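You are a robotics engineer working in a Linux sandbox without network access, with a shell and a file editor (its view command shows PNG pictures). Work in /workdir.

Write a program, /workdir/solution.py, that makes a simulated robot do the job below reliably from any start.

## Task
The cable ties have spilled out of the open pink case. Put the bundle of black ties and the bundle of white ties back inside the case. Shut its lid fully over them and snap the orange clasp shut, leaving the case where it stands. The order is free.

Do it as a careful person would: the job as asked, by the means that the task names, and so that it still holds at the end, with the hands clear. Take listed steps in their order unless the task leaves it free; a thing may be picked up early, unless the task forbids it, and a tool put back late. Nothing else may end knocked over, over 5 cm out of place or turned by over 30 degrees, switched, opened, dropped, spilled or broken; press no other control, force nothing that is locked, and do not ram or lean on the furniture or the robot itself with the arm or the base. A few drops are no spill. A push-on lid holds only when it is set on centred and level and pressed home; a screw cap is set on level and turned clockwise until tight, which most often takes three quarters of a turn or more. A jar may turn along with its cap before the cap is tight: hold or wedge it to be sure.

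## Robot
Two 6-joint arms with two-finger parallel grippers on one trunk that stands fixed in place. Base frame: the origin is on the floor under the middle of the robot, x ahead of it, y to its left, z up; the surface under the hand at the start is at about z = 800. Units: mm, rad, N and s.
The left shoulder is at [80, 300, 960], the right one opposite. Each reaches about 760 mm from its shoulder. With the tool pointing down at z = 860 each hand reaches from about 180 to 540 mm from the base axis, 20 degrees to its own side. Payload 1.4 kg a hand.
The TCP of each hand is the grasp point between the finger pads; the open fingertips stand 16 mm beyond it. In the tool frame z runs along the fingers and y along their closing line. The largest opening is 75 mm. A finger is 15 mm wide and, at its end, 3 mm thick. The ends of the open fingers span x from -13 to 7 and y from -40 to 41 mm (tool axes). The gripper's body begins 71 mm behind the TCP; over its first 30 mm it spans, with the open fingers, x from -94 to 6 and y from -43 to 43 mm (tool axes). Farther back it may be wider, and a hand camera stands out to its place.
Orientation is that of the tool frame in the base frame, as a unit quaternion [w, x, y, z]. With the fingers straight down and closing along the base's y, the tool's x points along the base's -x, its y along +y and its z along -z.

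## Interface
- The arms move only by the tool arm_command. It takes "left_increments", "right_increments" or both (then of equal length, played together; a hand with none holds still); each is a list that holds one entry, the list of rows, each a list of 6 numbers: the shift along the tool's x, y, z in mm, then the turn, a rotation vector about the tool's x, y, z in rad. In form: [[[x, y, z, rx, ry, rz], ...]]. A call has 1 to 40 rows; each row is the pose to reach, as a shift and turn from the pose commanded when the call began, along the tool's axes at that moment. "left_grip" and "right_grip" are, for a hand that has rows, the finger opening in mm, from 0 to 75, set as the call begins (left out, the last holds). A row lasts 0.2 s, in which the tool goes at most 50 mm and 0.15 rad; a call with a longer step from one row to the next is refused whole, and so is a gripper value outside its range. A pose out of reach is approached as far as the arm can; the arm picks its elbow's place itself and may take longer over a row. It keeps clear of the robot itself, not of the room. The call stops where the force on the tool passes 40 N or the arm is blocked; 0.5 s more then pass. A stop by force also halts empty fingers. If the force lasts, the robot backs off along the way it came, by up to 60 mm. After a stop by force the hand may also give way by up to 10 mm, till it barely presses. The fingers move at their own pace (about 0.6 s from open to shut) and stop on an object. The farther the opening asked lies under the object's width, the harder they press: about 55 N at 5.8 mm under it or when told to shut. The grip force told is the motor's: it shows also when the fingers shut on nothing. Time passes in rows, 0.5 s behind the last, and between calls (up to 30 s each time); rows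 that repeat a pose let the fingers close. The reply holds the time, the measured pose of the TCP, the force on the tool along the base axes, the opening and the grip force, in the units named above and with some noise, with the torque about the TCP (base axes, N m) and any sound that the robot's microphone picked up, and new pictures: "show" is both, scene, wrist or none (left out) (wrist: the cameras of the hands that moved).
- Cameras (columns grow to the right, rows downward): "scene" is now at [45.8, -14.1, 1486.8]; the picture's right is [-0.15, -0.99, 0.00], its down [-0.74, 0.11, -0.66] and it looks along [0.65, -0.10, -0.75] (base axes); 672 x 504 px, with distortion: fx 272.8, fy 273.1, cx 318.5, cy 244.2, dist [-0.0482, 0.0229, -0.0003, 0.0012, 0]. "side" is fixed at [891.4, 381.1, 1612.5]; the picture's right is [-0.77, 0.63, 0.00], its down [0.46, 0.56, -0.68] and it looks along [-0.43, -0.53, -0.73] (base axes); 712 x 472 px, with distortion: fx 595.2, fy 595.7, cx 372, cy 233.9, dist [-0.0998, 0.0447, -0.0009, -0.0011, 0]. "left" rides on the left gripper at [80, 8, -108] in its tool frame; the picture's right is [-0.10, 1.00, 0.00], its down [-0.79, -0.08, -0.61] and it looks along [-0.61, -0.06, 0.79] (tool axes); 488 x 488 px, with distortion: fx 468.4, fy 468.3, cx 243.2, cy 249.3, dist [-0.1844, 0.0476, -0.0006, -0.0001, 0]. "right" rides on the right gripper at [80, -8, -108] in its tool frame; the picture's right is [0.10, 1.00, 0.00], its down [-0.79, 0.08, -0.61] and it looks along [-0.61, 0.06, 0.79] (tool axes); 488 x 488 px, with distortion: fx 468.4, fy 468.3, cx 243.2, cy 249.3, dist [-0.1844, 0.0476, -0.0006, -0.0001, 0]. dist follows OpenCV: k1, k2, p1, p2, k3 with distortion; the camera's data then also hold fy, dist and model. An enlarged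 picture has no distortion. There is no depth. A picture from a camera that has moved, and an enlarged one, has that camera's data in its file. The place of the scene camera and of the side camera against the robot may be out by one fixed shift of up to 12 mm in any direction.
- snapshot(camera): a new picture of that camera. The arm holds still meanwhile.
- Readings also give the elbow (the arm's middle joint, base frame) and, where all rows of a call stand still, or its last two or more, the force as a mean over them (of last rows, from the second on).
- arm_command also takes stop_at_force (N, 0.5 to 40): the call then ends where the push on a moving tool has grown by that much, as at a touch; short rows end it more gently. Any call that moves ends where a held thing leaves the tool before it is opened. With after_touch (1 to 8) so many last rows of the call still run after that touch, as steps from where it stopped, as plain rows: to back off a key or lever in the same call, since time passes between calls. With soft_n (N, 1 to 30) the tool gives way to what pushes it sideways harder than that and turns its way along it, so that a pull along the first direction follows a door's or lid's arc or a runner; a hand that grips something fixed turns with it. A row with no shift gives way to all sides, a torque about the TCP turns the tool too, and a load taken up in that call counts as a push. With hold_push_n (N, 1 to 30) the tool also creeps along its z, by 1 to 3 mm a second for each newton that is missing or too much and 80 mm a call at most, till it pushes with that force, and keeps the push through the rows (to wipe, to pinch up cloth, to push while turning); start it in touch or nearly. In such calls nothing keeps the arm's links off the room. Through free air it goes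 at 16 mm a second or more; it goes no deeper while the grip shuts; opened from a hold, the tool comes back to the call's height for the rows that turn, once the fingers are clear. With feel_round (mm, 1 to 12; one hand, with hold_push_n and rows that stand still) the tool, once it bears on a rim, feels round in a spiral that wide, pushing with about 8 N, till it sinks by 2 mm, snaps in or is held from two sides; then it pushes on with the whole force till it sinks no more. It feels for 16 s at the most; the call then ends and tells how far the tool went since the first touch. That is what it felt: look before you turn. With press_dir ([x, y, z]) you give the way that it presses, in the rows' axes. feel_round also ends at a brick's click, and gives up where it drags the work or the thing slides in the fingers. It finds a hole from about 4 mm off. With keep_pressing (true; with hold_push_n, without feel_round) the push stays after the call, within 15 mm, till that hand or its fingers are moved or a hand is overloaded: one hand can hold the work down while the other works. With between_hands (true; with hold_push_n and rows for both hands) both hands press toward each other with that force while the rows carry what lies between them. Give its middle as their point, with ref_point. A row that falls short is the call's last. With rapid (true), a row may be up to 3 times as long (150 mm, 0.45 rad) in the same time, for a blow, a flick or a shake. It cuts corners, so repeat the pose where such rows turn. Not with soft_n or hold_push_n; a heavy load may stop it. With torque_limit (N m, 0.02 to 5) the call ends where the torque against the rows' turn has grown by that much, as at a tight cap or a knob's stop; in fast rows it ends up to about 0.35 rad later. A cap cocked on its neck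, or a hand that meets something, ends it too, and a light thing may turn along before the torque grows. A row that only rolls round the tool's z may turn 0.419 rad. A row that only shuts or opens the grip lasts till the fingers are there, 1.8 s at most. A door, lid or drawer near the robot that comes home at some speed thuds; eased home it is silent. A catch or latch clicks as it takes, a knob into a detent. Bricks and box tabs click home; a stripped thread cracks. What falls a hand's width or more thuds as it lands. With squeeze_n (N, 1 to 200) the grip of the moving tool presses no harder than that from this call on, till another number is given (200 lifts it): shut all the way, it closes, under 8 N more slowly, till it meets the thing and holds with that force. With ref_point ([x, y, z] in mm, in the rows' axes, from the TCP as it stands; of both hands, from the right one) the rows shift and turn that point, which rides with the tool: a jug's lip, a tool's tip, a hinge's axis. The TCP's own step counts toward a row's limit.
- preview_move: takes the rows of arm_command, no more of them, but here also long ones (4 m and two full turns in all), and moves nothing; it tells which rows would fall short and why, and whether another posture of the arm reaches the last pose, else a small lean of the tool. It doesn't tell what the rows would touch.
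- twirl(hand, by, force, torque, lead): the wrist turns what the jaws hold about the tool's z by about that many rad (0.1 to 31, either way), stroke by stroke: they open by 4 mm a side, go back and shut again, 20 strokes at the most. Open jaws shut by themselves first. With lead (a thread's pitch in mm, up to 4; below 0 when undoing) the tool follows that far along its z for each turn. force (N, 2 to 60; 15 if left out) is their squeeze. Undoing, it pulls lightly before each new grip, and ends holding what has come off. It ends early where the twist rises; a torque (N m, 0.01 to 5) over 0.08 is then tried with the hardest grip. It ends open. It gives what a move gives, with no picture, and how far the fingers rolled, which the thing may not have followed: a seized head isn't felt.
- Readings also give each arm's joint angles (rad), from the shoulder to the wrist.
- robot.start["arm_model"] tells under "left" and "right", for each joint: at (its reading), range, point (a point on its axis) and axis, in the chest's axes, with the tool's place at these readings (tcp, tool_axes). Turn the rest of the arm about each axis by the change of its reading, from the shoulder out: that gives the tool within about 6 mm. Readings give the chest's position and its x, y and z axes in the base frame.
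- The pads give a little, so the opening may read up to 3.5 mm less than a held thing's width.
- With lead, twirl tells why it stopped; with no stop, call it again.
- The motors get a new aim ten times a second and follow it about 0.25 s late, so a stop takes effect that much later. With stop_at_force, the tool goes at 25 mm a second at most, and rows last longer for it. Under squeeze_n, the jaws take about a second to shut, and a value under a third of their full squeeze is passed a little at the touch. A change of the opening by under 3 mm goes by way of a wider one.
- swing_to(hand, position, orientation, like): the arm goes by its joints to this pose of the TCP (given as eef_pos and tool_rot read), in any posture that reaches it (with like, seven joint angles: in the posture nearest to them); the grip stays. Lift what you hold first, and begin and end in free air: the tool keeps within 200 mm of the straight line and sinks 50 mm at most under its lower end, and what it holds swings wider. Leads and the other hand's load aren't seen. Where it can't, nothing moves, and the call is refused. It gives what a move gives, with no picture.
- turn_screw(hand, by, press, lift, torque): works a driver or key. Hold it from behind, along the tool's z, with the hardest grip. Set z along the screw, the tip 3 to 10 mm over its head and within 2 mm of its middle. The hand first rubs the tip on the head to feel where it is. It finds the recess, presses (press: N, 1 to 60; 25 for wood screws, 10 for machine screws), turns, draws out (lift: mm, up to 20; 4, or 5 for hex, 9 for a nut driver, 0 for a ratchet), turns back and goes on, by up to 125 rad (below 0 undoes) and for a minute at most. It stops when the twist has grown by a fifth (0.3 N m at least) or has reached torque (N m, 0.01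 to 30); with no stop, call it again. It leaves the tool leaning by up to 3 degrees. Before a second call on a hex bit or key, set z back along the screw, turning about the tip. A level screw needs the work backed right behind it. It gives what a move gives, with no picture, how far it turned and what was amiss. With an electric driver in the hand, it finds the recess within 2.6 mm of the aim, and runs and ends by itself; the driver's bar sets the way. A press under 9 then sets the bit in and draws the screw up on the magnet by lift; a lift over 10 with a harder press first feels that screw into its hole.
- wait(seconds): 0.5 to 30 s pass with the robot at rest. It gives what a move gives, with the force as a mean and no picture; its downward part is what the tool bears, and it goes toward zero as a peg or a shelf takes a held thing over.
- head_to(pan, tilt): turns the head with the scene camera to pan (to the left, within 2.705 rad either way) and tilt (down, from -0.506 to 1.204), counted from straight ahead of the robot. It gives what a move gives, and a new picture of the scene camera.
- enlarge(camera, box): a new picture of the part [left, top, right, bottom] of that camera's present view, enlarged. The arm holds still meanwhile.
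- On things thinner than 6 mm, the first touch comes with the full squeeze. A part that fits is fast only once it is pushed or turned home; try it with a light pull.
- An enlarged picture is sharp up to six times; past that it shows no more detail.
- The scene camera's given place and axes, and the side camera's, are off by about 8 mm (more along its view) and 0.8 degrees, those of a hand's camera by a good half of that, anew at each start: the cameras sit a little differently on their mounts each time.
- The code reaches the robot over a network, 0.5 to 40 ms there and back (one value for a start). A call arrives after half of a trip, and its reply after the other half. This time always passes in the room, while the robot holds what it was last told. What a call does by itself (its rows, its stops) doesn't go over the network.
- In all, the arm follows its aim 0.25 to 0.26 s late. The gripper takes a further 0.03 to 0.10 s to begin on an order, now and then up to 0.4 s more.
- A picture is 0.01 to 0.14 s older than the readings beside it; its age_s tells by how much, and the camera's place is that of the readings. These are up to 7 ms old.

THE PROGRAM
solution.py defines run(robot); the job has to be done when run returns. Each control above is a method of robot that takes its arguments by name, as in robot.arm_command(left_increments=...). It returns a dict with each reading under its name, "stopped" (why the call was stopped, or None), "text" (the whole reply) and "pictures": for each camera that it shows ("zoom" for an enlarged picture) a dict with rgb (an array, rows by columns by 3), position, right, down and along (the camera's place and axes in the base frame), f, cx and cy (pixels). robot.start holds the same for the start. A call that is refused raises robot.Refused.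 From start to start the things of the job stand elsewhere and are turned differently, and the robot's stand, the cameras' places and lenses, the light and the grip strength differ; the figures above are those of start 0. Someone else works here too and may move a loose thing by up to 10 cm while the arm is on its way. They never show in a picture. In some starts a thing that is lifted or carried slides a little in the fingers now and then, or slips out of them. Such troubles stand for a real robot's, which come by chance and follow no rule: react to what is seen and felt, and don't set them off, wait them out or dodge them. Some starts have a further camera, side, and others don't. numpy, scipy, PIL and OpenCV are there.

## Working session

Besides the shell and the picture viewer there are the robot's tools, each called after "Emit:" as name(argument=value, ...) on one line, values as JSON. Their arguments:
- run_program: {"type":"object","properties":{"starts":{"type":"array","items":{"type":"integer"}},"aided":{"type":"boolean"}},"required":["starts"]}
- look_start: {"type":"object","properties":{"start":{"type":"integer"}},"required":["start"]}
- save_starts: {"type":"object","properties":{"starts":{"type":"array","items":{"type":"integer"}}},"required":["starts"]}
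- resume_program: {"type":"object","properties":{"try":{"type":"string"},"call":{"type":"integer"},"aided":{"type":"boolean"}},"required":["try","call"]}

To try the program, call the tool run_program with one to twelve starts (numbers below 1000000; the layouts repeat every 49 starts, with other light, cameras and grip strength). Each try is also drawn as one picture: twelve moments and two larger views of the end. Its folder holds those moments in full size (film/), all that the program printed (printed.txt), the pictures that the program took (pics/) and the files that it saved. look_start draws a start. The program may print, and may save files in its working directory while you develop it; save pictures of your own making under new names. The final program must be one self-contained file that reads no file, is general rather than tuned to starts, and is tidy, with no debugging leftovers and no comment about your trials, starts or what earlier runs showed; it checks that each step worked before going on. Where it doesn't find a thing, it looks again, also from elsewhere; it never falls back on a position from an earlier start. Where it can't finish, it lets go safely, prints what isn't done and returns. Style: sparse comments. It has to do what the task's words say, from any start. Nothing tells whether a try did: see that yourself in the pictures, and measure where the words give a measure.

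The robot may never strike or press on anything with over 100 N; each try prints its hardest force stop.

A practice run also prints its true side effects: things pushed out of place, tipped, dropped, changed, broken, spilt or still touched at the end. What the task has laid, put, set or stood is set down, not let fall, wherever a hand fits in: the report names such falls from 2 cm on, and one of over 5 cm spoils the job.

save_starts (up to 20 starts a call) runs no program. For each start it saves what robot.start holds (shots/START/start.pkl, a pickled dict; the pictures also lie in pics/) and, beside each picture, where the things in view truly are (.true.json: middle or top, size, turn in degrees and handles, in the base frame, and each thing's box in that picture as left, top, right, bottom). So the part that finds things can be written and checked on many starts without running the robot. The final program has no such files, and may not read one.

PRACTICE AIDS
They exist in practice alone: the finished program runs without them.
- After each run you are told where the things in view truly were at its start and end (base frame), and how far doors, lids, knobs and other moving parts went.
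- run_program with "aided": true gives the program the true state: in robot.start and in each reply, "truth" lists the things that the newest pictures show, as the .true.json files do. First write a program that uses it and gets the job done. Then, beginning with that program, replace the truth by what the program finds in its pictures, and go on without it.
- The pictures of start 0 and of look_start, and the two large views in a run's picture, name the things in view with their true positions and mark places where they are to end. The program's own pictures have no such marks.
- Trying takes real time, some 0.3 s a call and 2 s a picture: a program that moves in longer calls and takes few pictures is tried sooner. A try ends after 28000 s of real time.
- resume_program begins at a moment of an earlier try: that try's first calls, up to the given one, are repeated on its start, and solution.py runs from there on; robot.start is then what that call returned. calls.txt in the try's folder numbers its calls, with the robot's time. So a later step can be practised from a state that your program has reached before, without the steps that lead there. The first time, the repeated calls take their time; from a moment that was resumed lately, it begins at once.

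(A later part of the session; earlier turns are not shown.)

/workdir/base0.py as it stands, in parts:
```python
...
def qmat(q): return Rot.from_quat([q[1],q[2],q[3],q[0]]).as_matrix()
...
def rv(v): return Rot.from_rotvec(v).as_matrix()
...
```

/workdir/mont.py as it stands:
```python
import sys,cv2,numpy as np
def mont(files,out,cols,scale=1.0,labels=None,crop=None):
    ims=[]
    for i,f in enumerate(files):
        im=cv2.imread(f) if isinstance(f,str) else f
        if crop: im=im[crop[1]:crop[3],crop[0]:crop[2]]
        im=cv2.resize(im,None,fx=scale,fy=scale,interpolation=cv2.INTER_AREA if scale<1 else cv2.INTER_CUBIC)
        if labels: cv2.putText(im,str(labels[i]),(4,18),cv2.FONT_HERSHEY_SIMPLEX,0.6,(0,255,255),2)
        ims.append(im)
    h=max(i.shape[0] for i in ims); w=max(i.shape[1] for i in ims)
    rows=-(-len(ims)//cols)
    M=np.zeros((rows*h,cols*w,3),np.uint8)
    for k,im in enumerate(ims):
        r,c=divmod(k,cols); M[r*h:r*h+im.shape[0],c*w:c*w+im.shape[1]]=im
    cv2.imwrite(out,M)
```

Emit:
run_program(starts=[4], aided=true)

```text
start 4: the program ran to its end; ended at 42 s after 33 calls; force stops 0; side effects: none; picture: runs/005_start4/film.png
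truly, at the start (base frame, mm): black cable tie bundle middle [414.0, 81.0, 806.0], turned 67.0 degrees; pink case middle [576.0, -12.0, 818.0], turned 169.0 degrees; white cable tie bundle middle [574.0, 127.0, 806.0], turned -38.0 degrees; pink case lid middle [560.0, -93.0, 889.0], turned to 110.0 degrees (shut 0.0, open 110.0); orange case clasp middle [466.0, 9.0, 815.0], turned to 70.0 degrees (shut 0.0, open 70.0); green pen middle [342.0, 317.0, 804.0], turned -110.0 degrees; wound stator middle [420.0, -379.0, 824.0], turned 178.0 degrees; wound stator middle [464.0, -380.0, 861.0], turned -92.0 degrees; wound stator middle [508.0, -379.0, 898.0], turned 179.0 degrees; wound stator middle [508.0, -380.0, 824.0], turned -89.0 degrees; wound stator middle [419.0, -471.0, 861.0], turned -88.0 degrees; wound stator middle [552.0, -379.0, 861.0], turned 179.0 degrees; wound stator middle [552.0, -381.0, 935.0], turned 180.0 degrees; wound stator middle [375.0, -472.0, 824.0], turned 179.0 degrees; wound stator middle [463.0, -472.0, 898.0], turned -180.0 degrees; wound stator middle [463.0, -472.0, 824.0], turned 179.0 degrees
truly, at the end (base frame, mm): black cable tie bundle middle [414.0, 81.0, 806.0], turned 67.0 degrees; pink case middle [591.0, 5.0, 818.0], turned 167.0 degrees; white cable tie bundle middle [574.0, 127.0, 806.0], turned -38.0 degrees; pink case lid middle [572.0, -71.0, 891.0], turned to 105.6 degrees (shut 0.0, open 110.0); orange case clasp middle [482.0, 31.0, 815.0], turned to 70.0 degrees (shut 0.0, open 70.0); green pen middle [342.0, 317.0, 804.0], turned -110.0 degrees; tally book middle [594.0, 283.0, 804.0], turned -172.0 degrees; wound stator middle [420.0, -379.0, 824.0], turned 178.0 degrees; wound stator middle [464.0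, -380.0, 861.0], turned -92.0 degrees; slotted stator middle [372.0, 550.0, 836.0], turned -149.0 degrees; wound stator middle [508.0, -379.0, 898.0], turned 179.0 degrees; wound stator middle [508.0, -380.0, 824.0], turned -89.0 degrees; wound stator middle [552.0, -379.0, 861.0], turned 179.0 degrees; wound stator middle [552.0, -381.0, 935.0], turned 180.0 degrees; wound stator middle [596.0, -379.0, 898.0], turned -88.0 degrees; wound stator middle [419.0, -471.0, 861.0], turned -88.0 degrees
truly, parts that move: pink case lid turns from 0 (shut) to 110 (open) degrees: 110 at the start, 105.6 to 110 on the way, 105.6 at the end; orange case clasp turns from 0 (shut) to 70 (open) degrees: 70 at the start, 70 to 70 on the way, 70 at the end
 the last pose from here)', 'truth': [{'name': 'black cable tie bundle', 'centre': [414.0, 81.0, 806.0], 'size': [139.0, 26.0, 12.0], 'yaw': 67.0, 'tilt': 0, 'foot_top_z': [800.0, 812.0]}, {'name': 'pink case', 'centre': [591.0, 5.0, 818.0], 'size': [190.0, 110.0, 36.0], 'yaw': 167.0, 'tilt': 0, 'foot_top_z': [800.0, 836.0]}, {'name': 'white cable tie bundle', 'centre': [574.0, 127.0, 806.0], 'size': [139.0, 26.0, 12.0], 'yaw': -38.0, 'tilt': 0, 'foot_top_z': [800.0, 812.0]}, {'name': 'pink case lid', 'centre': [572.0, -71.0, 891.0], 'handles': [[569.0, -89.0, 952.0]], 'moves': 'turns', 'axis': [0.97, -0.23, 0.0], 'pivot': [577.0, -52.0, 836.0], 'now': 105.6, 'shut_open': [0.0, 110.0]}, {'name': 'orange case clasp', 'centre': [482.0, 31.0, 815.0], 'handles': [[465.0, 35.0, 816.0]], 'moves': 'turns', 'axis': [-0.23, -0.97, 0.0], 'pivot': [495.0, 27.0, 816.0], 'now': 70.0, 'shut_open': [0.0, 70.0]}, {'name': 'green pen', 'centre': [342.0, 317.0, 804.0], 'size': [136.0, 9.0, 8.0], 'yaw': -110.0, 'tilt': 0, 'foot_top_z': [800.0, 808.0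]}, {'name': 'tally book', 'centre': [594.0, 283.0, 804.0], 'size': [210.0, 150.0, 8.0], 'yaw': -172.0, 'tilt': 0, 'foot_top_z': [800.0, 808.0]}, {'name': 'wound stator', 'centre': [420.0, -379.0, 824.0], 'size': [85.0, 85.0, 49.0], 'yaw': 178.0, 'tilt': 0, 'foot_top_z': [800.0, 849.0]}, {'name': 'wound stator', 'centre': [464.0, -380.0, 861.0], 'size': [85.0, 85.0, 49.0], 'yaw': -92.0, 'tilt': 0, 'foot_top_z': [837.0, 886.0]}, {'name': 'slotted stator', 'centre': [372.0, 550.0, 836.0], 'size': [118.0, 118.0, 72.0], 'yaw': -149.0, 'tilt': 0, 'foot_top_z': [800.0, 872.0]}, {'name': 'wound stator', 'centre': [508.0, -379.0, 898.0], 'size': [85.0, 85.0, 49.0], 'yaw': 179.0, 'tilt': 0, 'foot_top_z': [874.0, 923.0]}, {'name': 'wound stator', 'centre': [508.0, -380.0, 824.0], 'size': [85.0, 85.0, 49.0], 'yaw': -89.0, 'tilt': 0, 'foot_top_z': [800.0, 849.0]}, {'name': 'wound stator', 'centre': [552.0, -379.0, 861.0], 'size': [85.0, 85.0, 49.0], 'yaw': 179.0, 'tilt': 0, 'foot_top_z': [837.0, 886.0]}, {'name': 'wound stator', 'centre': [552.0, -381.0, 935.0], 'size': [85.0, 85.0, 49.0], 'yaw': 180.0, 'tilt': 0, 'foot_top_z': [911.0, 960.0]}, {'name': 'wound stator', 'centre': [596.0, -379.0, 898.0], 'size': [85.0, 85.0, 49.0], 'yaw': -88.0, 'tilt': 0, 'foot_top_z': [874.0, 923.0]}, {'name': 'wound stator', 'centre': [419.0, -471.0, 861.0], 'size': [85.0, 85.0, 49.0], 'yaw': -88.0, 'tilt': 0, 'foot_top_z': [837.0, 886.0]}], 'pictures': {}}
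```

```bash
cd /workdir; d=$(ls -d runs/*/ | tail -1); ls $d $d/pics; cat $d/printed.txt
```

```text
runs/005_start4/:
calls.txt
film
film.png
log.pkl
pics
printed.txt
solution.py

runs/005_start4//pics:
000_left.json
000_left.png
000_right.json
000_right.png
000_scene.json
000_scene.png
000_side.json
000_side.png
003_right.json
003_right.png
004_zoom.json
004_zoom.png
005_zoom.json
005_zoom.png
006_right.json
006_right.png
008_zoom.json
008_zoom.png
009_zoom.json
009_zoom.png
010_right.json
010_right.png
011_zoom.json
011_zoom.png
012_zoom.json
012_zoom.png
013_right.json
013_right.png
015_zoom.json
015_zoom.png
016_zoom.json
016_zoom.png
017_right.json
017_right.png
018_zoom.json
018_zoom.png
019_zoom.json
019_zoom.png
020_right.json
020_right.png
022_zoom.json
022_zoom.png
023_zoom.json
023_zoom.png
024_right.json
024_right.png
026_right.json
026_right.png
029_right.json
029_right.png
032_right.json
032_right.png
034_right.json
034_right.png
037_right.json
037_right.png
right t 1.8 cmd [ 396. -280. 1000.] err [-1.9 -0.3 -3.1] rot [0.1 0.5 0.1] F [-1.7, -0.4, -2.1] gap 74.8 None 
time_s: 1.8
left_eef_pos: [397.6, 297.5, 885.3]
left_tool_rot: [0.002, 0.004, 1.0, -0.004]
left_contact_force: [0.4, -0.1, -0.6]
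left_mean force: [-0.16, -0.09, -0.08]
left_moment: [0.03, 0.03, 0.0]
left_finger_gap: 74.9
left_grip_force: 0.0
left_joint angles: [0.003, 0.466, 0.0, 1.627, 1.045, 1.564, -0.005]
left_elbow: [199.2, 301.0, 1195.7]
right_eef_pos: [394.1, -280.3, 996.9]
right_tool_rot: [-0.002, -0.005, 1.0, -0.003]
right_contact_force: [-1.7, -0.4, -2.1]
right_mean force: [-3.08, -0.6, -2.52]
right_moment: [0.01, -0.02, 0.05]
right_finger_gap: 74.8
right_grip_force: 0.1
right_joint angles: [0.056, 0.429, 0.0, 1.234, 1.482, 1.576, 0.045]
right_elbow: [189.5, -294.8, 1199.3]
right joints allow a turn about the tool's z of: [2.094, -2.094]
chest position: [0.0, 0.0, 959.9]
chest axes: [[1.0, 0.0, 0.0], [0.0, 1.0, 0.0], [0.0, 0.0, 1.0]]
head pan, tilt: [0.108, 0.859]
right t 3.1 cmd [ 420. -100. 1000.] err [ -5.3 -92.2  -1.9] rot [ 1.2 -2.7  0.2] F [-3.1, -1.6, -2.7] gap 74.8 None 
right t 3.9 cmd [ 470.  -20. 1020.] err [ -52.2 -168.7  -21.6] rot [ 0.7 -3.4  0.6] F [-6.6, -2.3, -3.8] gap 74.8 None 
right t 7.6 cmd [ 470.  -20. 1020.] err [ -62.2 -169.6  -24.4] rot [-0.1 -0.2  0.8] F [5.0, 1.1, 1.6] gap 74.8 None 
right t 10.1 cmd [ 470.  -20. 1020.] err [ -61.5 -171.4  -20.7] rot [ 0.1 -0.4  0.1] F [1.8, 0.4, 1.7] gap 74.8 None 
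right t 13.8 cmd [ 470.  -20. 1020.] err [ -61.9 -171.1  -22.3] rot [-0.1 -0.5 -0.1] F [2.5, 1.2, 1.1] gap 74.8 None 
right t 17.5 cmd [ 470.  -20. 1020.] err [ -62.3 -171.5  -19.4] rot [ 0.5 -1.   0.2] F [1.0, -0.5, 1.3] gap 74.8 None 
right t 21.8 cmd [ 470.  -20. 1020.] err [ -63.  -170.4  -20.8] rot [-0.4 -1.2  0.9] F [-1.1, 0.8, 0.6] gap 0.3 None 
right t 23.6 cmd [480. -20. 930.] err [ -60.8 -170.3  -18. ] rot [-0.4 -1.5  0.1] F [-0.5, 1.0, 2.0] gap 75.1 None 
  after wait [419.2, -190.3, 911.9]
right t 27.1 cmd [500.   0. 900.] err [ -59.8 -170.6  -16.8] rot [-0.2 -1.4  1. ] F [0.5, -0.2, 1.8] gap 75.1 None 
  after wait [440.1, -170.6, 883.1]
right t 31.1 cmd [540. -10. 900.] err [ -57.5 -171.9  -14.7] rot [ 0.3 -1.8 -0.4] F [-2.5, -1.3, 0.7] gap 75.1 None 
  after wait [482.6, -181.8, 885.3]
right t 33.8 cmd [560. -10. 880.] err [ -58.  -166.6  -12. ] rot [ 0.4 -2.   0.8] F [-0.3, 0.9, 2.5] gap 75.1 None 
  after wait [501.9, -176.7, 867.9]
right t 37.0 cmd [480.  20. 900.] err [ -61.2 -170.9  -20.4] rot [ 0.1 -1.1  0.5] F [-4.0, -1.2, -0.8] gap 75.1 None 
  after wait [418.8, -150.9, 879.6]
right t 40.2 cmd [430.  20. 900.] err [ -60.6 -171.4  -24.8] rot [-0.1 -0.   0.4] F [4.8, 1.8, 1.2] gap 75.1 None 
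  after wait [369.3, -151.4, 875.2]
{'stopped': None, 'text': 'right hand would fall short: row 2 (row 2: joint 4 at its end (1 is at the shoulder); short by 404.0 mm and 0.0 rad; no clear posture reaches the last pose from here)', 'right hand would fall short': 'row 2 (row 2: joint 4 at its end (1 is at the shoulder); short by 404.0 mm and 0.0 rad; no clear posture reaches the last pose from here)', 'truth': [{'name': 'black cable tie bundle', 'centre': [414.0, 81.0, 806.0], 'size': [139.0, 26.0, 12.0], 'yaw': 67.0, 'tilt': 0, 'foot_top_z': [800.0, 812.0]}, {'name': 'pink case', 'centre': [591.0, 5.0, 818.0], 'size': [190.0, 110.0, 36.0], 'yaw': 167.0, 'tilt': 0, 'foot_top_z': [800.0, 836.0]}, {'name': 'white cable tie bundle', 'centre': [574.0, 127.0, 806.0], 'size': [139.0, 26.0, 12.0], 'yaw': -38.0, 'tilt': 0, 'foot_top_z': [800.0, 812.0]}, {'name': 'pink case lid', 'centre': [572.0, -71.0, 891.0], 'handles': [[569.0, -89.0, 952.0]], 'moves': 'turns', 'axis': [0.97, -0.23, 0.0], 'pivot': [577.0, -52.0, 836.0], 'now': 105.6, 'shut_open': [0.0, 110.0]}, {'name': 'orange case clasp', 'centre': [482.0, 31.0, 815.0], 'handles': [[465.0, 35.0, 816.0]], 'moves': 'turns', 'axis': [-0.23, -0.97, 0.0], 'pivot': [495.0, 27.0, 816.0], 'now': 70.0, 'shut_open': [0.0, 70.0]}, {'name': 'green pen', 'centre': [342.0, 317.0, 804.0], 'size': [136.0, 9.0, 8.0], 'yaw': -110.0, 'tilt': 0, 'foot_top_z': [800.0, 808.0]}, {'name': 'tally book', 'centre': [594.0, 283.0, 804.0], 'size': [210.0, 150.0, 8.0], 'yaw': -172.0, 'tilt': 0, 'foot_top_z': [800.0, 808.0]}, {'name': 'wound stator', 'centre': [420.0, -379.0, 824.0], 'size': [85.0, 85.0, 49.0], 'yaw': 178.0, 'tilt': 0, 'foot_top_z': [800.0, 849.0]}, {'name': 'wound stator', 'centre': [464.0, -380.0, 861.0], 'size': [85.0, 85.0, 49.0], 'yaw':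 -92.0, 'tilt': 0, 'foot_top_z': [837.0, 886.0]}, {'name': 'slotted stator', 'centre': [372.0, 550.0, 836.0], 'size': [118.0, 118.0, 72.0], 'yaw': -149.0, 'tilt': 0, 'foot_top_z': [800.0, 872.0]}, {'name': 'wound stator', 'centre': [508.0, -379.0, 898.0], 'size': [85.0, 85.0, 49.0], 'yaw': 179.0, 'tilt': 0, 'foot_top_z': [874.0, 923.0]}, {'name': 'wound stator', 'centre': [508.0, -380.0, 824.0], 'size': [85.0, 85.0, 49.0], 'yaw': -89.0, 'tilt': 0, 'foot_top_z': [800.0, 849.0]}, {'name': 'wound stator', 'centre': [552.0, -379.0, 861.0], 'size': [85.0, 85.0, 49.0], 'yaw': 179.0, 'tilt': 0, 'foot_top_z': [837.0, 886.0]}, {'name': 'wound stator', 'centre': [552.0, -381.0, 935.0], 'size': [85.0, 85.0, 49.0], 'yaw': 180.0, 'tilt': 0, 'foot_top_z': [911.0, 960.0]}, {'name': 'wound stator', 'centre': [596.0, -379.0, 898.0], 'size': [85.0, 85.0, 49.0], 'yaw': -88.0, 'tilt': 0, 'foot_top_z': [874.0, 923.0]}, {'name': 'wound stator', 'centre': [419.0, -471.0, 861.0], 'size': [85.0, 85.0, 49.0], 'yaw': -88.0, 'tilt': 0, 'foot_top_z': [837.0, 886.0]}], 'pictures': {}}
```

```bash
cd /workdir; python3 -c "
import pickle
L=pickle.load(open('runs/005_start4/log.pkl','rb'))
for e in L[2:4]:
    print({k:v for k,v in e[2].items() if k not in('truth','pictures','text') and not k.startswith('left')})
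print(L[2][2]['text'])
for e in L:
    o=e[2]
    if 'right_joint angles' in o: print(e[0],o['right_joint angles'],[ (t['centre'],t.get('now')) for t in o['truth'] if t['name'] in('pink case','pink case lid')])
from mont import *
import glob
F=sorted(glob.glob('runs/005_start4/pics/*zoom*.png'))
mont(F,'v/a.png',4,0.7)
"
```

```text
{'stopped': None, 'time_s': 3.1, 'right_eef_pos': [414.7, -192.2, 998.1], 'right_tool_rot': [0.026, -0.006, 1.0, 0.006], 'right_contact_force': [-3.1, -1.6, -2.7], 'right_moment': [0.1, -0.24, 0.02], 'right_finger_gap': 74.8, 'right_grip_force': 0.0, 'right_joint angles': [0.267, 0.531, 0.0, 1.07, 1.487, 1.574, 0.255], 'right_elbow': [208.2, -261.5, 1185.6], 'right hand out of reach, approached as far as the arm can': 'row 4 (row 4: joint 4 at its end (1 is at the shoulder); short by 18.0 mm and 0.0 rad)', "right joints allow a turn about the tool's z of": [1.745, -2.443], 'chest position': [0.0, 0.0, 959.9], 'chest axes': [[1.0, 0.0, 0.0], [0.0, 1.0, 0.0], [0.0, 0.0, 1.0]], 'head pan, tilt': [0.108, 0.859]}
{'stopped': None, 'time_s': 3.9, 'right_eef_pos': [417.8, -188.7, 998.4], 'right_tool_rot': [0.03, -0.005, 1.0, 0.006], 'right_contact_force': [-6.6, -2.3, -3.8], 'right_moment': [0.19, -0.35, 0.03], 'right_finger_gap': 74.8, 'right_grip_force': 0.0, 'right_joint angles': [0.272, 0.541, 0.0, 1.052, 1.487, 1.574, 0.264], 'right_elbow': [210.9, -257.1, 1183.3], 'right hand out of reach, approached as far as the arm can': 'row 1 (row 1: joint 4 at its end (1 is at the shoulder); short by 20.0 mm and 0.0 rad)', "right joints allow a turn about the tool's z of": [1.745, -2.443], 'chest position': [0.0, 0.0, 959.9], 'chest axes': [[1.0, 0.0, 0.0], [0.0, 1.0, 0.0], [0.0, 0.0, 1.0]], 'head pan, tilt': [0.108, 0.859]}
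time_s: 3.1
left_eef_pos: [397.6, 297.5, 885.3]
left_tool_rot: [0.002, 0.004, 1.0, -0.004]
left_contact_force: [0.2, -0.3, 0.6]
left_moment: [-0.03, 0.03, 0.0]
left_finger_gap: 74.9
left_grip_force: 0.1
left_joint angles: [0.003, 0.466, 0.0, 1.627, 1.045, 1.564, -0.005]
left_elbow: [199.2, 301.0, 1195.7]
right_eef_pos: [414.7, -192.2, 998.1]
right_tool_rot: [0.026, -0.006, 1.0, 0.006]
right_contact_force: [-3.1, -1.6, -2.7]
right_moment: [0.1, -0.24, 0.02]
right_finger_gap: 74.8
right_grip_force: 0.0
right_joint angles: [0.267, 0.531, 0.0, 1.07, 1.487, 1.574, 0.255]
right_elbow: [208.2, -261.5, 1185.6]
right hand out of reach, approached as far as the arm can: row 4 (row 4: joint 4 at its end (1 is at the shoulder); short by 18.0 mm and 0.0 rad)
right joints allow a turn about the tool's z of: [1.745, -2.443]
chest position: [0.0, 0.0, 959.9]
chest axes: [[1.0, 0.0, 0.0], [0.0, 1.0, 0.0], [0.0, 0.0, 1.0]]
head pan, tilt: [0.108, 0.859]
start [0.003, 0.468, 0.0, 1.627, 1.042, 1.578, -0.003] [([576.0, -12.0, 818.0], None), ([560.0, -93.0, 889.0], 110.0)]
arm_command [0.056, 0.429, 0.0, 1.234, 1.482, 1.576, 0.045] [([576.0, -12.0, 818.0], None), ([560.0, -93.0, 889.0], 110.0)]
arm_command [0.267, 0.531, 0.0, 1.07, 1.487, 1.574, 0.255] [([576.0, -12.0, 818.0], None), ([560.0, -93.0, 889.0], 110.0)]
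arm_command [0.272, 0.541, 0.0, 1.052, 1.487, 1.574, 0.264] [([576.0, -12.0, 818.0], None), ([560.0, -93.0, 889.0], 110.0)]
arm_command [0.19, 0.319, 0.0, 1.391, 1.428, 1.574, 1.745] [([576.0, -12.0, 818.0], None), ([560.0, -93.0, 889.0], 110.0)]
arm_command [0.276, -0.321, 0.0, 2.309, 0.367, 1.766, 1.761] [([576.0, -12.0, 818.0], None), ([560.0, -93.0, 889.0], 110.0)]
arm_command [0.482, -0.356, 0.0, 2.491, -0.159, 2.021, 0.183] [([576.0, -12.0, 818.0], None), ([560.0, -93.0, 889.0], 110.0)]
arm_command [0.668, -0.232, 0.0, 2.571, -0.332, 2.185, -1.297] [([576.0, -12.0, 818.0], None), ([560.0, -93.0, 889.0], 110.0)]
arm_command [0.318, 0.232, 0.0, 1.484, 1.122, 1.672, 0.286] [([576.0, -12.0, 818.0], None), ([560.0, -93.0, 889.0], 110.0)]
arm_command [0.309, 0.38, 0.0, 1.627, 0.916, 1.546, -0.194] [([576.0, -12.0, 818.0], None), ([560.0, -93.0, 889.0], 110.0)]
wait [0.307, 0.38, 0.0, 1.627, 0.916, 1.546, -0.194] [([576.0, -12.0, 818.0], None), ([560.0, -93.0, 889.0], 110.0)]
arm_command [0.264, 0.417, 0.0, 1.709, 0.703, 1.508, 0.356] [([576.0, -12.0, 818.0], None), ([560.0, -93.0, 889.0], 110.0)]
wait [0.264, 0.417, 0.0, 1.709, 0.703, 1.508, 0.356] [([576.0, -12.0, 818.0], None), ([560.0, -93.0, 889.0], 110.0)]
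arm_command [0.291, 0.447, 0.0, 1.674, 0.595, 1.497, -0.487] [([576.0, -12.0, 818.0], None), ([558.0, -92.0, 889.0], 110.0)]
wait [0.291, 0.447, 0.0, 1.674, 0.595, 1.497, -0.487] [([576.0, -11.0, 818.0], None), ([558.0, -92.0, 889.0], 110.0)]
arm_command [0.279, 0.469, 0.0, 1.745, 0.403, 1.461, -0.508] [([591.0, 3.0, 818.0], None), ([573.0, -74.0, 891.0], 107.1)]
wait [0.279, 0.469, 0.0, 1.745, 0.403, 1.461, -0.508] [([591.0, 3.0, 818.0], None), ([573.0, -74.0, 891.0], 107.1)]
arm_command [0.403, 0.553, 0.0, 1.504, 0.965, 1.567, -0.105] [([591.0, 5.0, 818.0], None), ([572.0, -71.0, 891.0], 105.6)]
wait [0.403, 0.553, 0.0, 1.503, 0.965, 1.567, -0.105] [([591.0, 5.0, 818.0], None), ([572.0, -71.0, 891.0], 105.6)]
arm_command [0.431, 0.407, 0.0, 1.742, 0.895, 1.595, 0.222] [([591.0, 5.0, 818.0], None), ([572.0, -71.0, 891.0], 105.6)]
wait [0.431, 0.407, 0.0, 1.742, 0.895, 1.595, 0.222] [([591.0, 5.0, 818.0], None), ([572.0, -71.0, 891.0], 105.6)]
```

View /workdir/v/a.png

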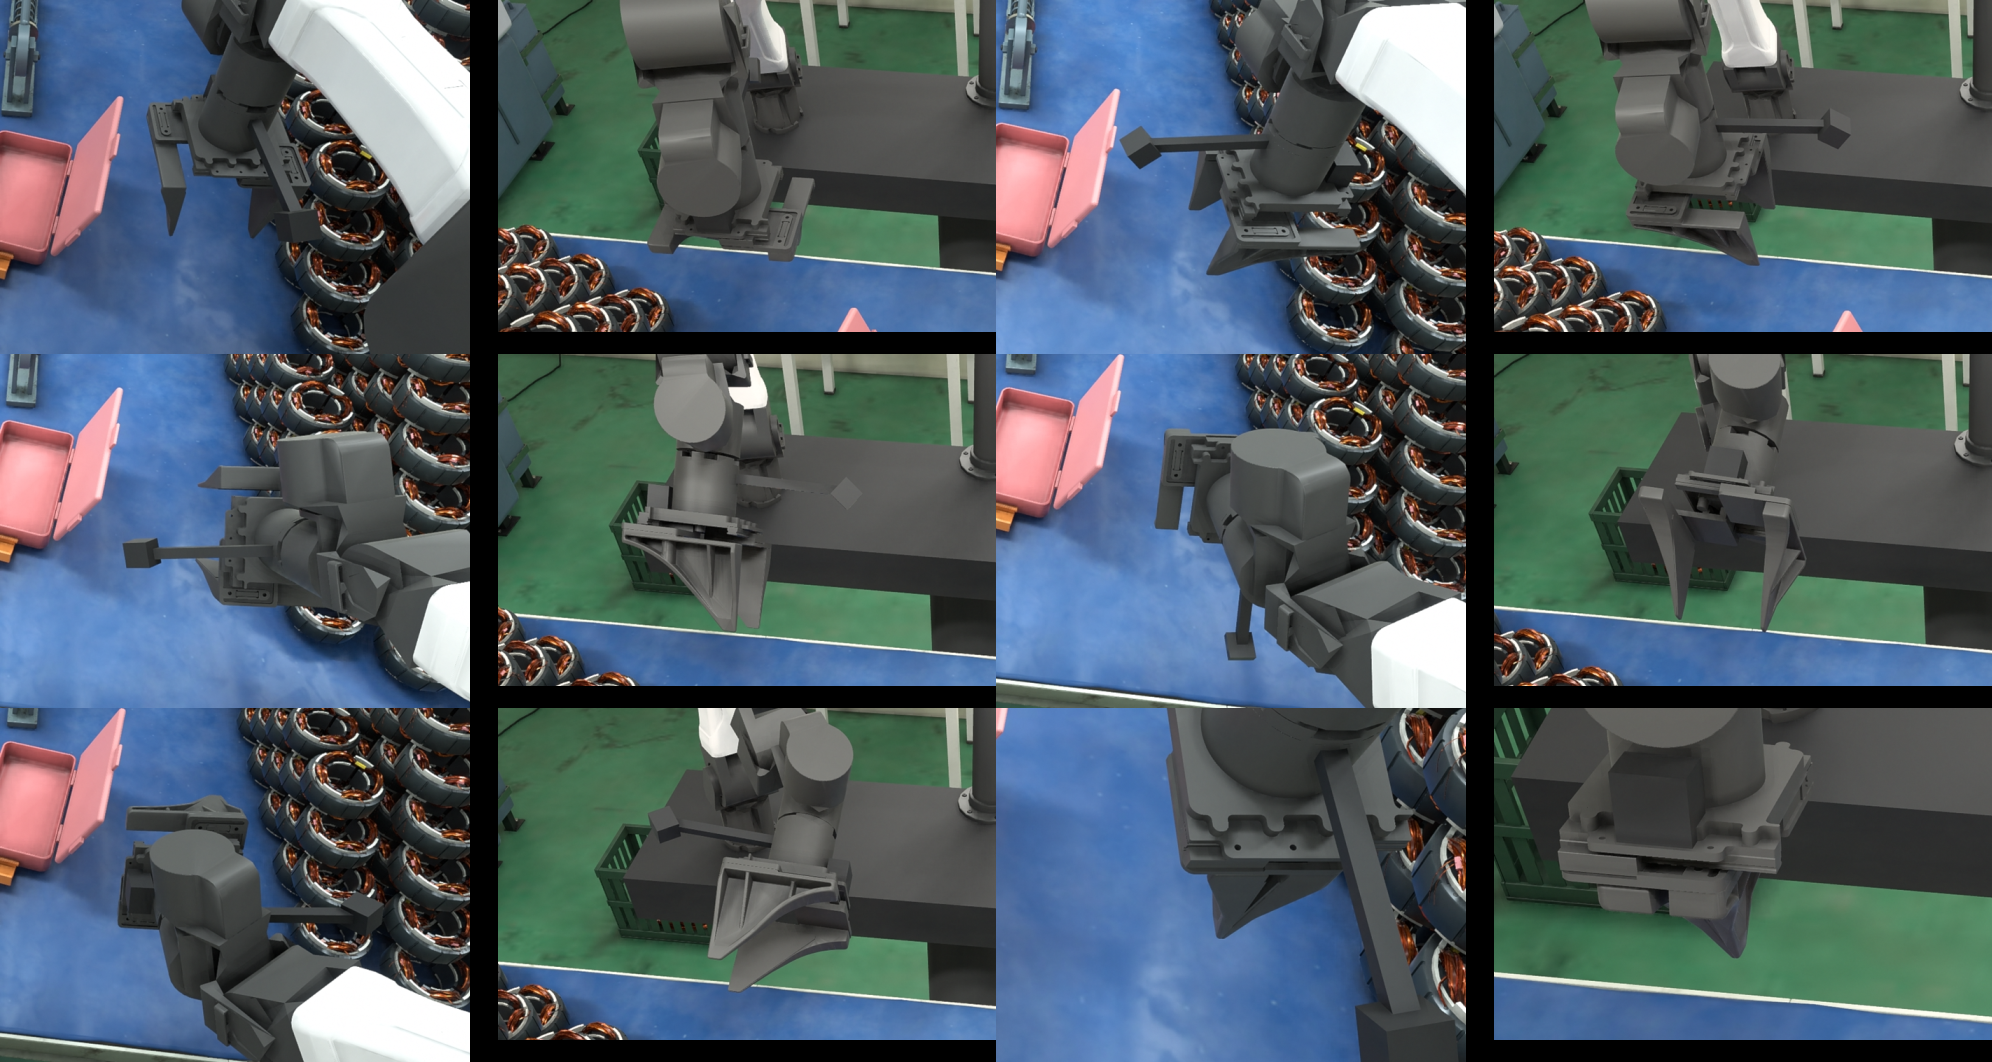

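```bash
cd /workdir; cat > t1.py <<'E'
import pickle,numpy as np,cv2
from base0 import *
from mont import mont
L=pickle.load(open('runs/005_start4/log.pkl','rb'))
m=L[0][2]['arm_model']['right']
def fk(q):
    R=np.eye(3);t=np.zeros(3)
    for i in range(7):
        a=np.array(m['axis'][i]);
        if not a.any(): continue
        r=rv(a/np.linalg.norm(a)*(q[i]-m['at'][i])); p=np.array(m['point'][i])
        t=t+R@(p-r@p); R=R@r
    return R@np.array(m['tcp'])+t+[0,0,960],R@np.array(m['tool_axes']).T
ims=[]
for e in L:
    o=e[2]
    if 'right_joint angles' in o:
        p,R=fk(o['right_joint angles']); P=np.array(o['right_eef_pos']);Q=qmat(o['right_tool_rot'])
        print((p-P).round(1),np.degrees(Rot.from_matrix(R@Q.T).as_rotvec()).round(2))
        if 'right' in o['pictures']:
            c=o['pictures']['right']; print('   cam',(Q.T@(c['position']-P)).round(1),(Q.T@c['right']).round(3),(Q.T@c['along']).round(3))
    if e[0]=='enlarge':
        c=o['pictures']['zoom']; im=c['rgb'][...,::-1].copy()
        def pr(X):
            d=P+Q@np.array(X,float)-c['position'];z=d@c['along'];return int(c['cx']+c['f']*(d@c['right'])/z),int(c['cy']+c['f']*(d@c['down'])/z)
        for s in(-1,1):
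            g=s*37.5
            pts=[(7,g,16),(-7,g,16),(-94,g,-71),(6,g,-71),(7,g,16)]
            for a,b in zip(pts,pts[1:]): cv2.line(im,pr(a),pr(b),(0,255,255),1)
        cv2.circle(im,pr((80,-8,-108)),4,(0,0,255),1)
        cv2.line(im,pr((-44,0,-71)),pr((-44,0,-166)),(0,255,0),1)
        ims.append(im)
mont([ims[i] for i in(2,3,5,7,9,6)],'v/a.png',3,0.95)
print(m)
E
python3 t1.py
```

```text
[-0.1 -0.5 -0.3] [ 0.05 -0.04 -0.11]
   cam [  78.5   -8.7 -105.6] [ 0.099  0.995 -0.002] [-0.61   0.062  0.79 ]
[-0.2  0.1  0.2] [ 0.04 -0.05  0.06]
[ 0.1  0.2 -0.2] [-0.07 -0.04 -0.  ]
[ 0.1 -0.1 -0.1] [ 0.08 -0.02 -0.12]
   cam [  78.4   -8.5 -105.9] [ 0.098  0.995 -0.001] [-0.609  0.061  0.79 ]
[-0.2  0.1  0.1] [-0.06  0.01  0.1 ]
   cam [  77.9   -7.5 -105.8] [ 0.099  0.995 -0.   ] [-0.61   0.061  0.79 ]
[-0.4  0.6 -0.7] [-0.08  0.06  0.14]
   cam [  77.7   -8.1 -105.8] [ 0.099  0.995 -0.001] [-0.609  0.061  0.791]
[ 0.1 -0.3  0.1] [ 0.01  0.01 -0.02]
   cam [  78.9   -8.6 -105.9] [ 0.098  0.995 -0.002] [-0.609  0.061  0.791]
[ 0.3 -0.2  0.2] [ 0.05 -0.01 -0.02]
   cam [  79.3   -7.2 -105.8] [0.096 0.995 0.   ] [-0.611  0.059  0.79 ]
[-0.4 -0.2 -0.7] [-0.09  0.11  0.  ]
   cam [  78.8   -8.4 -105.7] [ 0.098  0.995 -0.   ] [-0.609  0.061  0.791]
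[-0.3  0.3 -0.1] [ 0.06 -0.01  0.1 ]
   cam [  79.1   -8.8 -106. ] [ 0.099  0.995 -0.001] [-0.61   0.061  0.79 ]
[-0.1 -0.4  0. ] [ 0.06 -0.02 -0.01]
[ 0.2  0.1 -0.1] [-0.11  0.05 -0.07]
   cam [  78.3   -8.2 -105.9] [0.098 0.995 0.001] [-0.608  0.059  0.792]
[0.3 0.1 0. ] [-0.11  0.05 -0.07]
[ 0.  -0.2 -0.1] [ 0.06 -0.05 -0.02]
   cam [  79.3   -8.4 -105.9] [ 0.099  0.995 -0.   ] [-0.61   0.061  0.79 ]
[-0.1 -0.3 -0.1] [ 0.06 -0.05 -0.02]
[0.2 0.1 0.2] [ 0.02 -0.02 -0.01]
   cam [  79.1   -7.9 -106.3] [ 0.097  0.995 -0.001] [-0.609  0.06   0.791]
[0.3 0.2 0.3] [-0.   -0.05  0.13]
[ 0.1 -0.4 -0.2] [-0.   -0.1  -0.01]
   cam [  79.    -8.4 -105.6] [ 0.099  0.995 -0.   ] [-0.61   0.061  0.79 ]
[ 0.4 -0.3  0. ] [ 0.02 -0.15 -0.01]
[ 0.  -0.1  0.1] [ 0.02 -0.01  0.07]
   cam [  78.6   -8.6 -105.6] [ 0.1    0.995 -0.   ] [-0.609  0.061  0.791]
[ 0.1 -0.1  0.1] [ 0.02 -0.01  0.07]
{'at': [0.00419, 0.46757, 0.0, 1.62717, 1.04109, 1.57708, -0.00419], 'range': [[-2.58309, 3.01942], [-1.53589, 2.05949], [0.0, 0.0], [0.03491, 3.05433], [-1.53589, 1.53589], [0.03491, 3.10669], [-2.05949, 2.05949]], 'point': [[60.0, -300.0, -40.9], [80.0, -299.9, 0.0], [80.0, -299.9, 0.0], [199.0, -299.4, 235.7], [441.1, -298.4, 165.1], [481.1, -298.2, 91.3], [441.8, -298.6, 55.8]], 'axis': [[0.0, 0.0, 1.0], [-0.0042, 1.0, 0.0], [0.0, 0.0, 0.0], [-0.0042, 1.0, 0.0], [-0.0042, 1.0, 0.0], [-1.0, -0.0042, -0.0058], [0.0058, -0.0062, -1.0]], 'slides': [False, False, False, False, False, False, False], 'tcp': [398.5, -299.8, -75.5], 'tool_axes': [[-1.0, -0.0084, -0.0058], [-0.0084, 0.9999, -0.0063], [0.0058, -0.0062, -1.0]]}
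```

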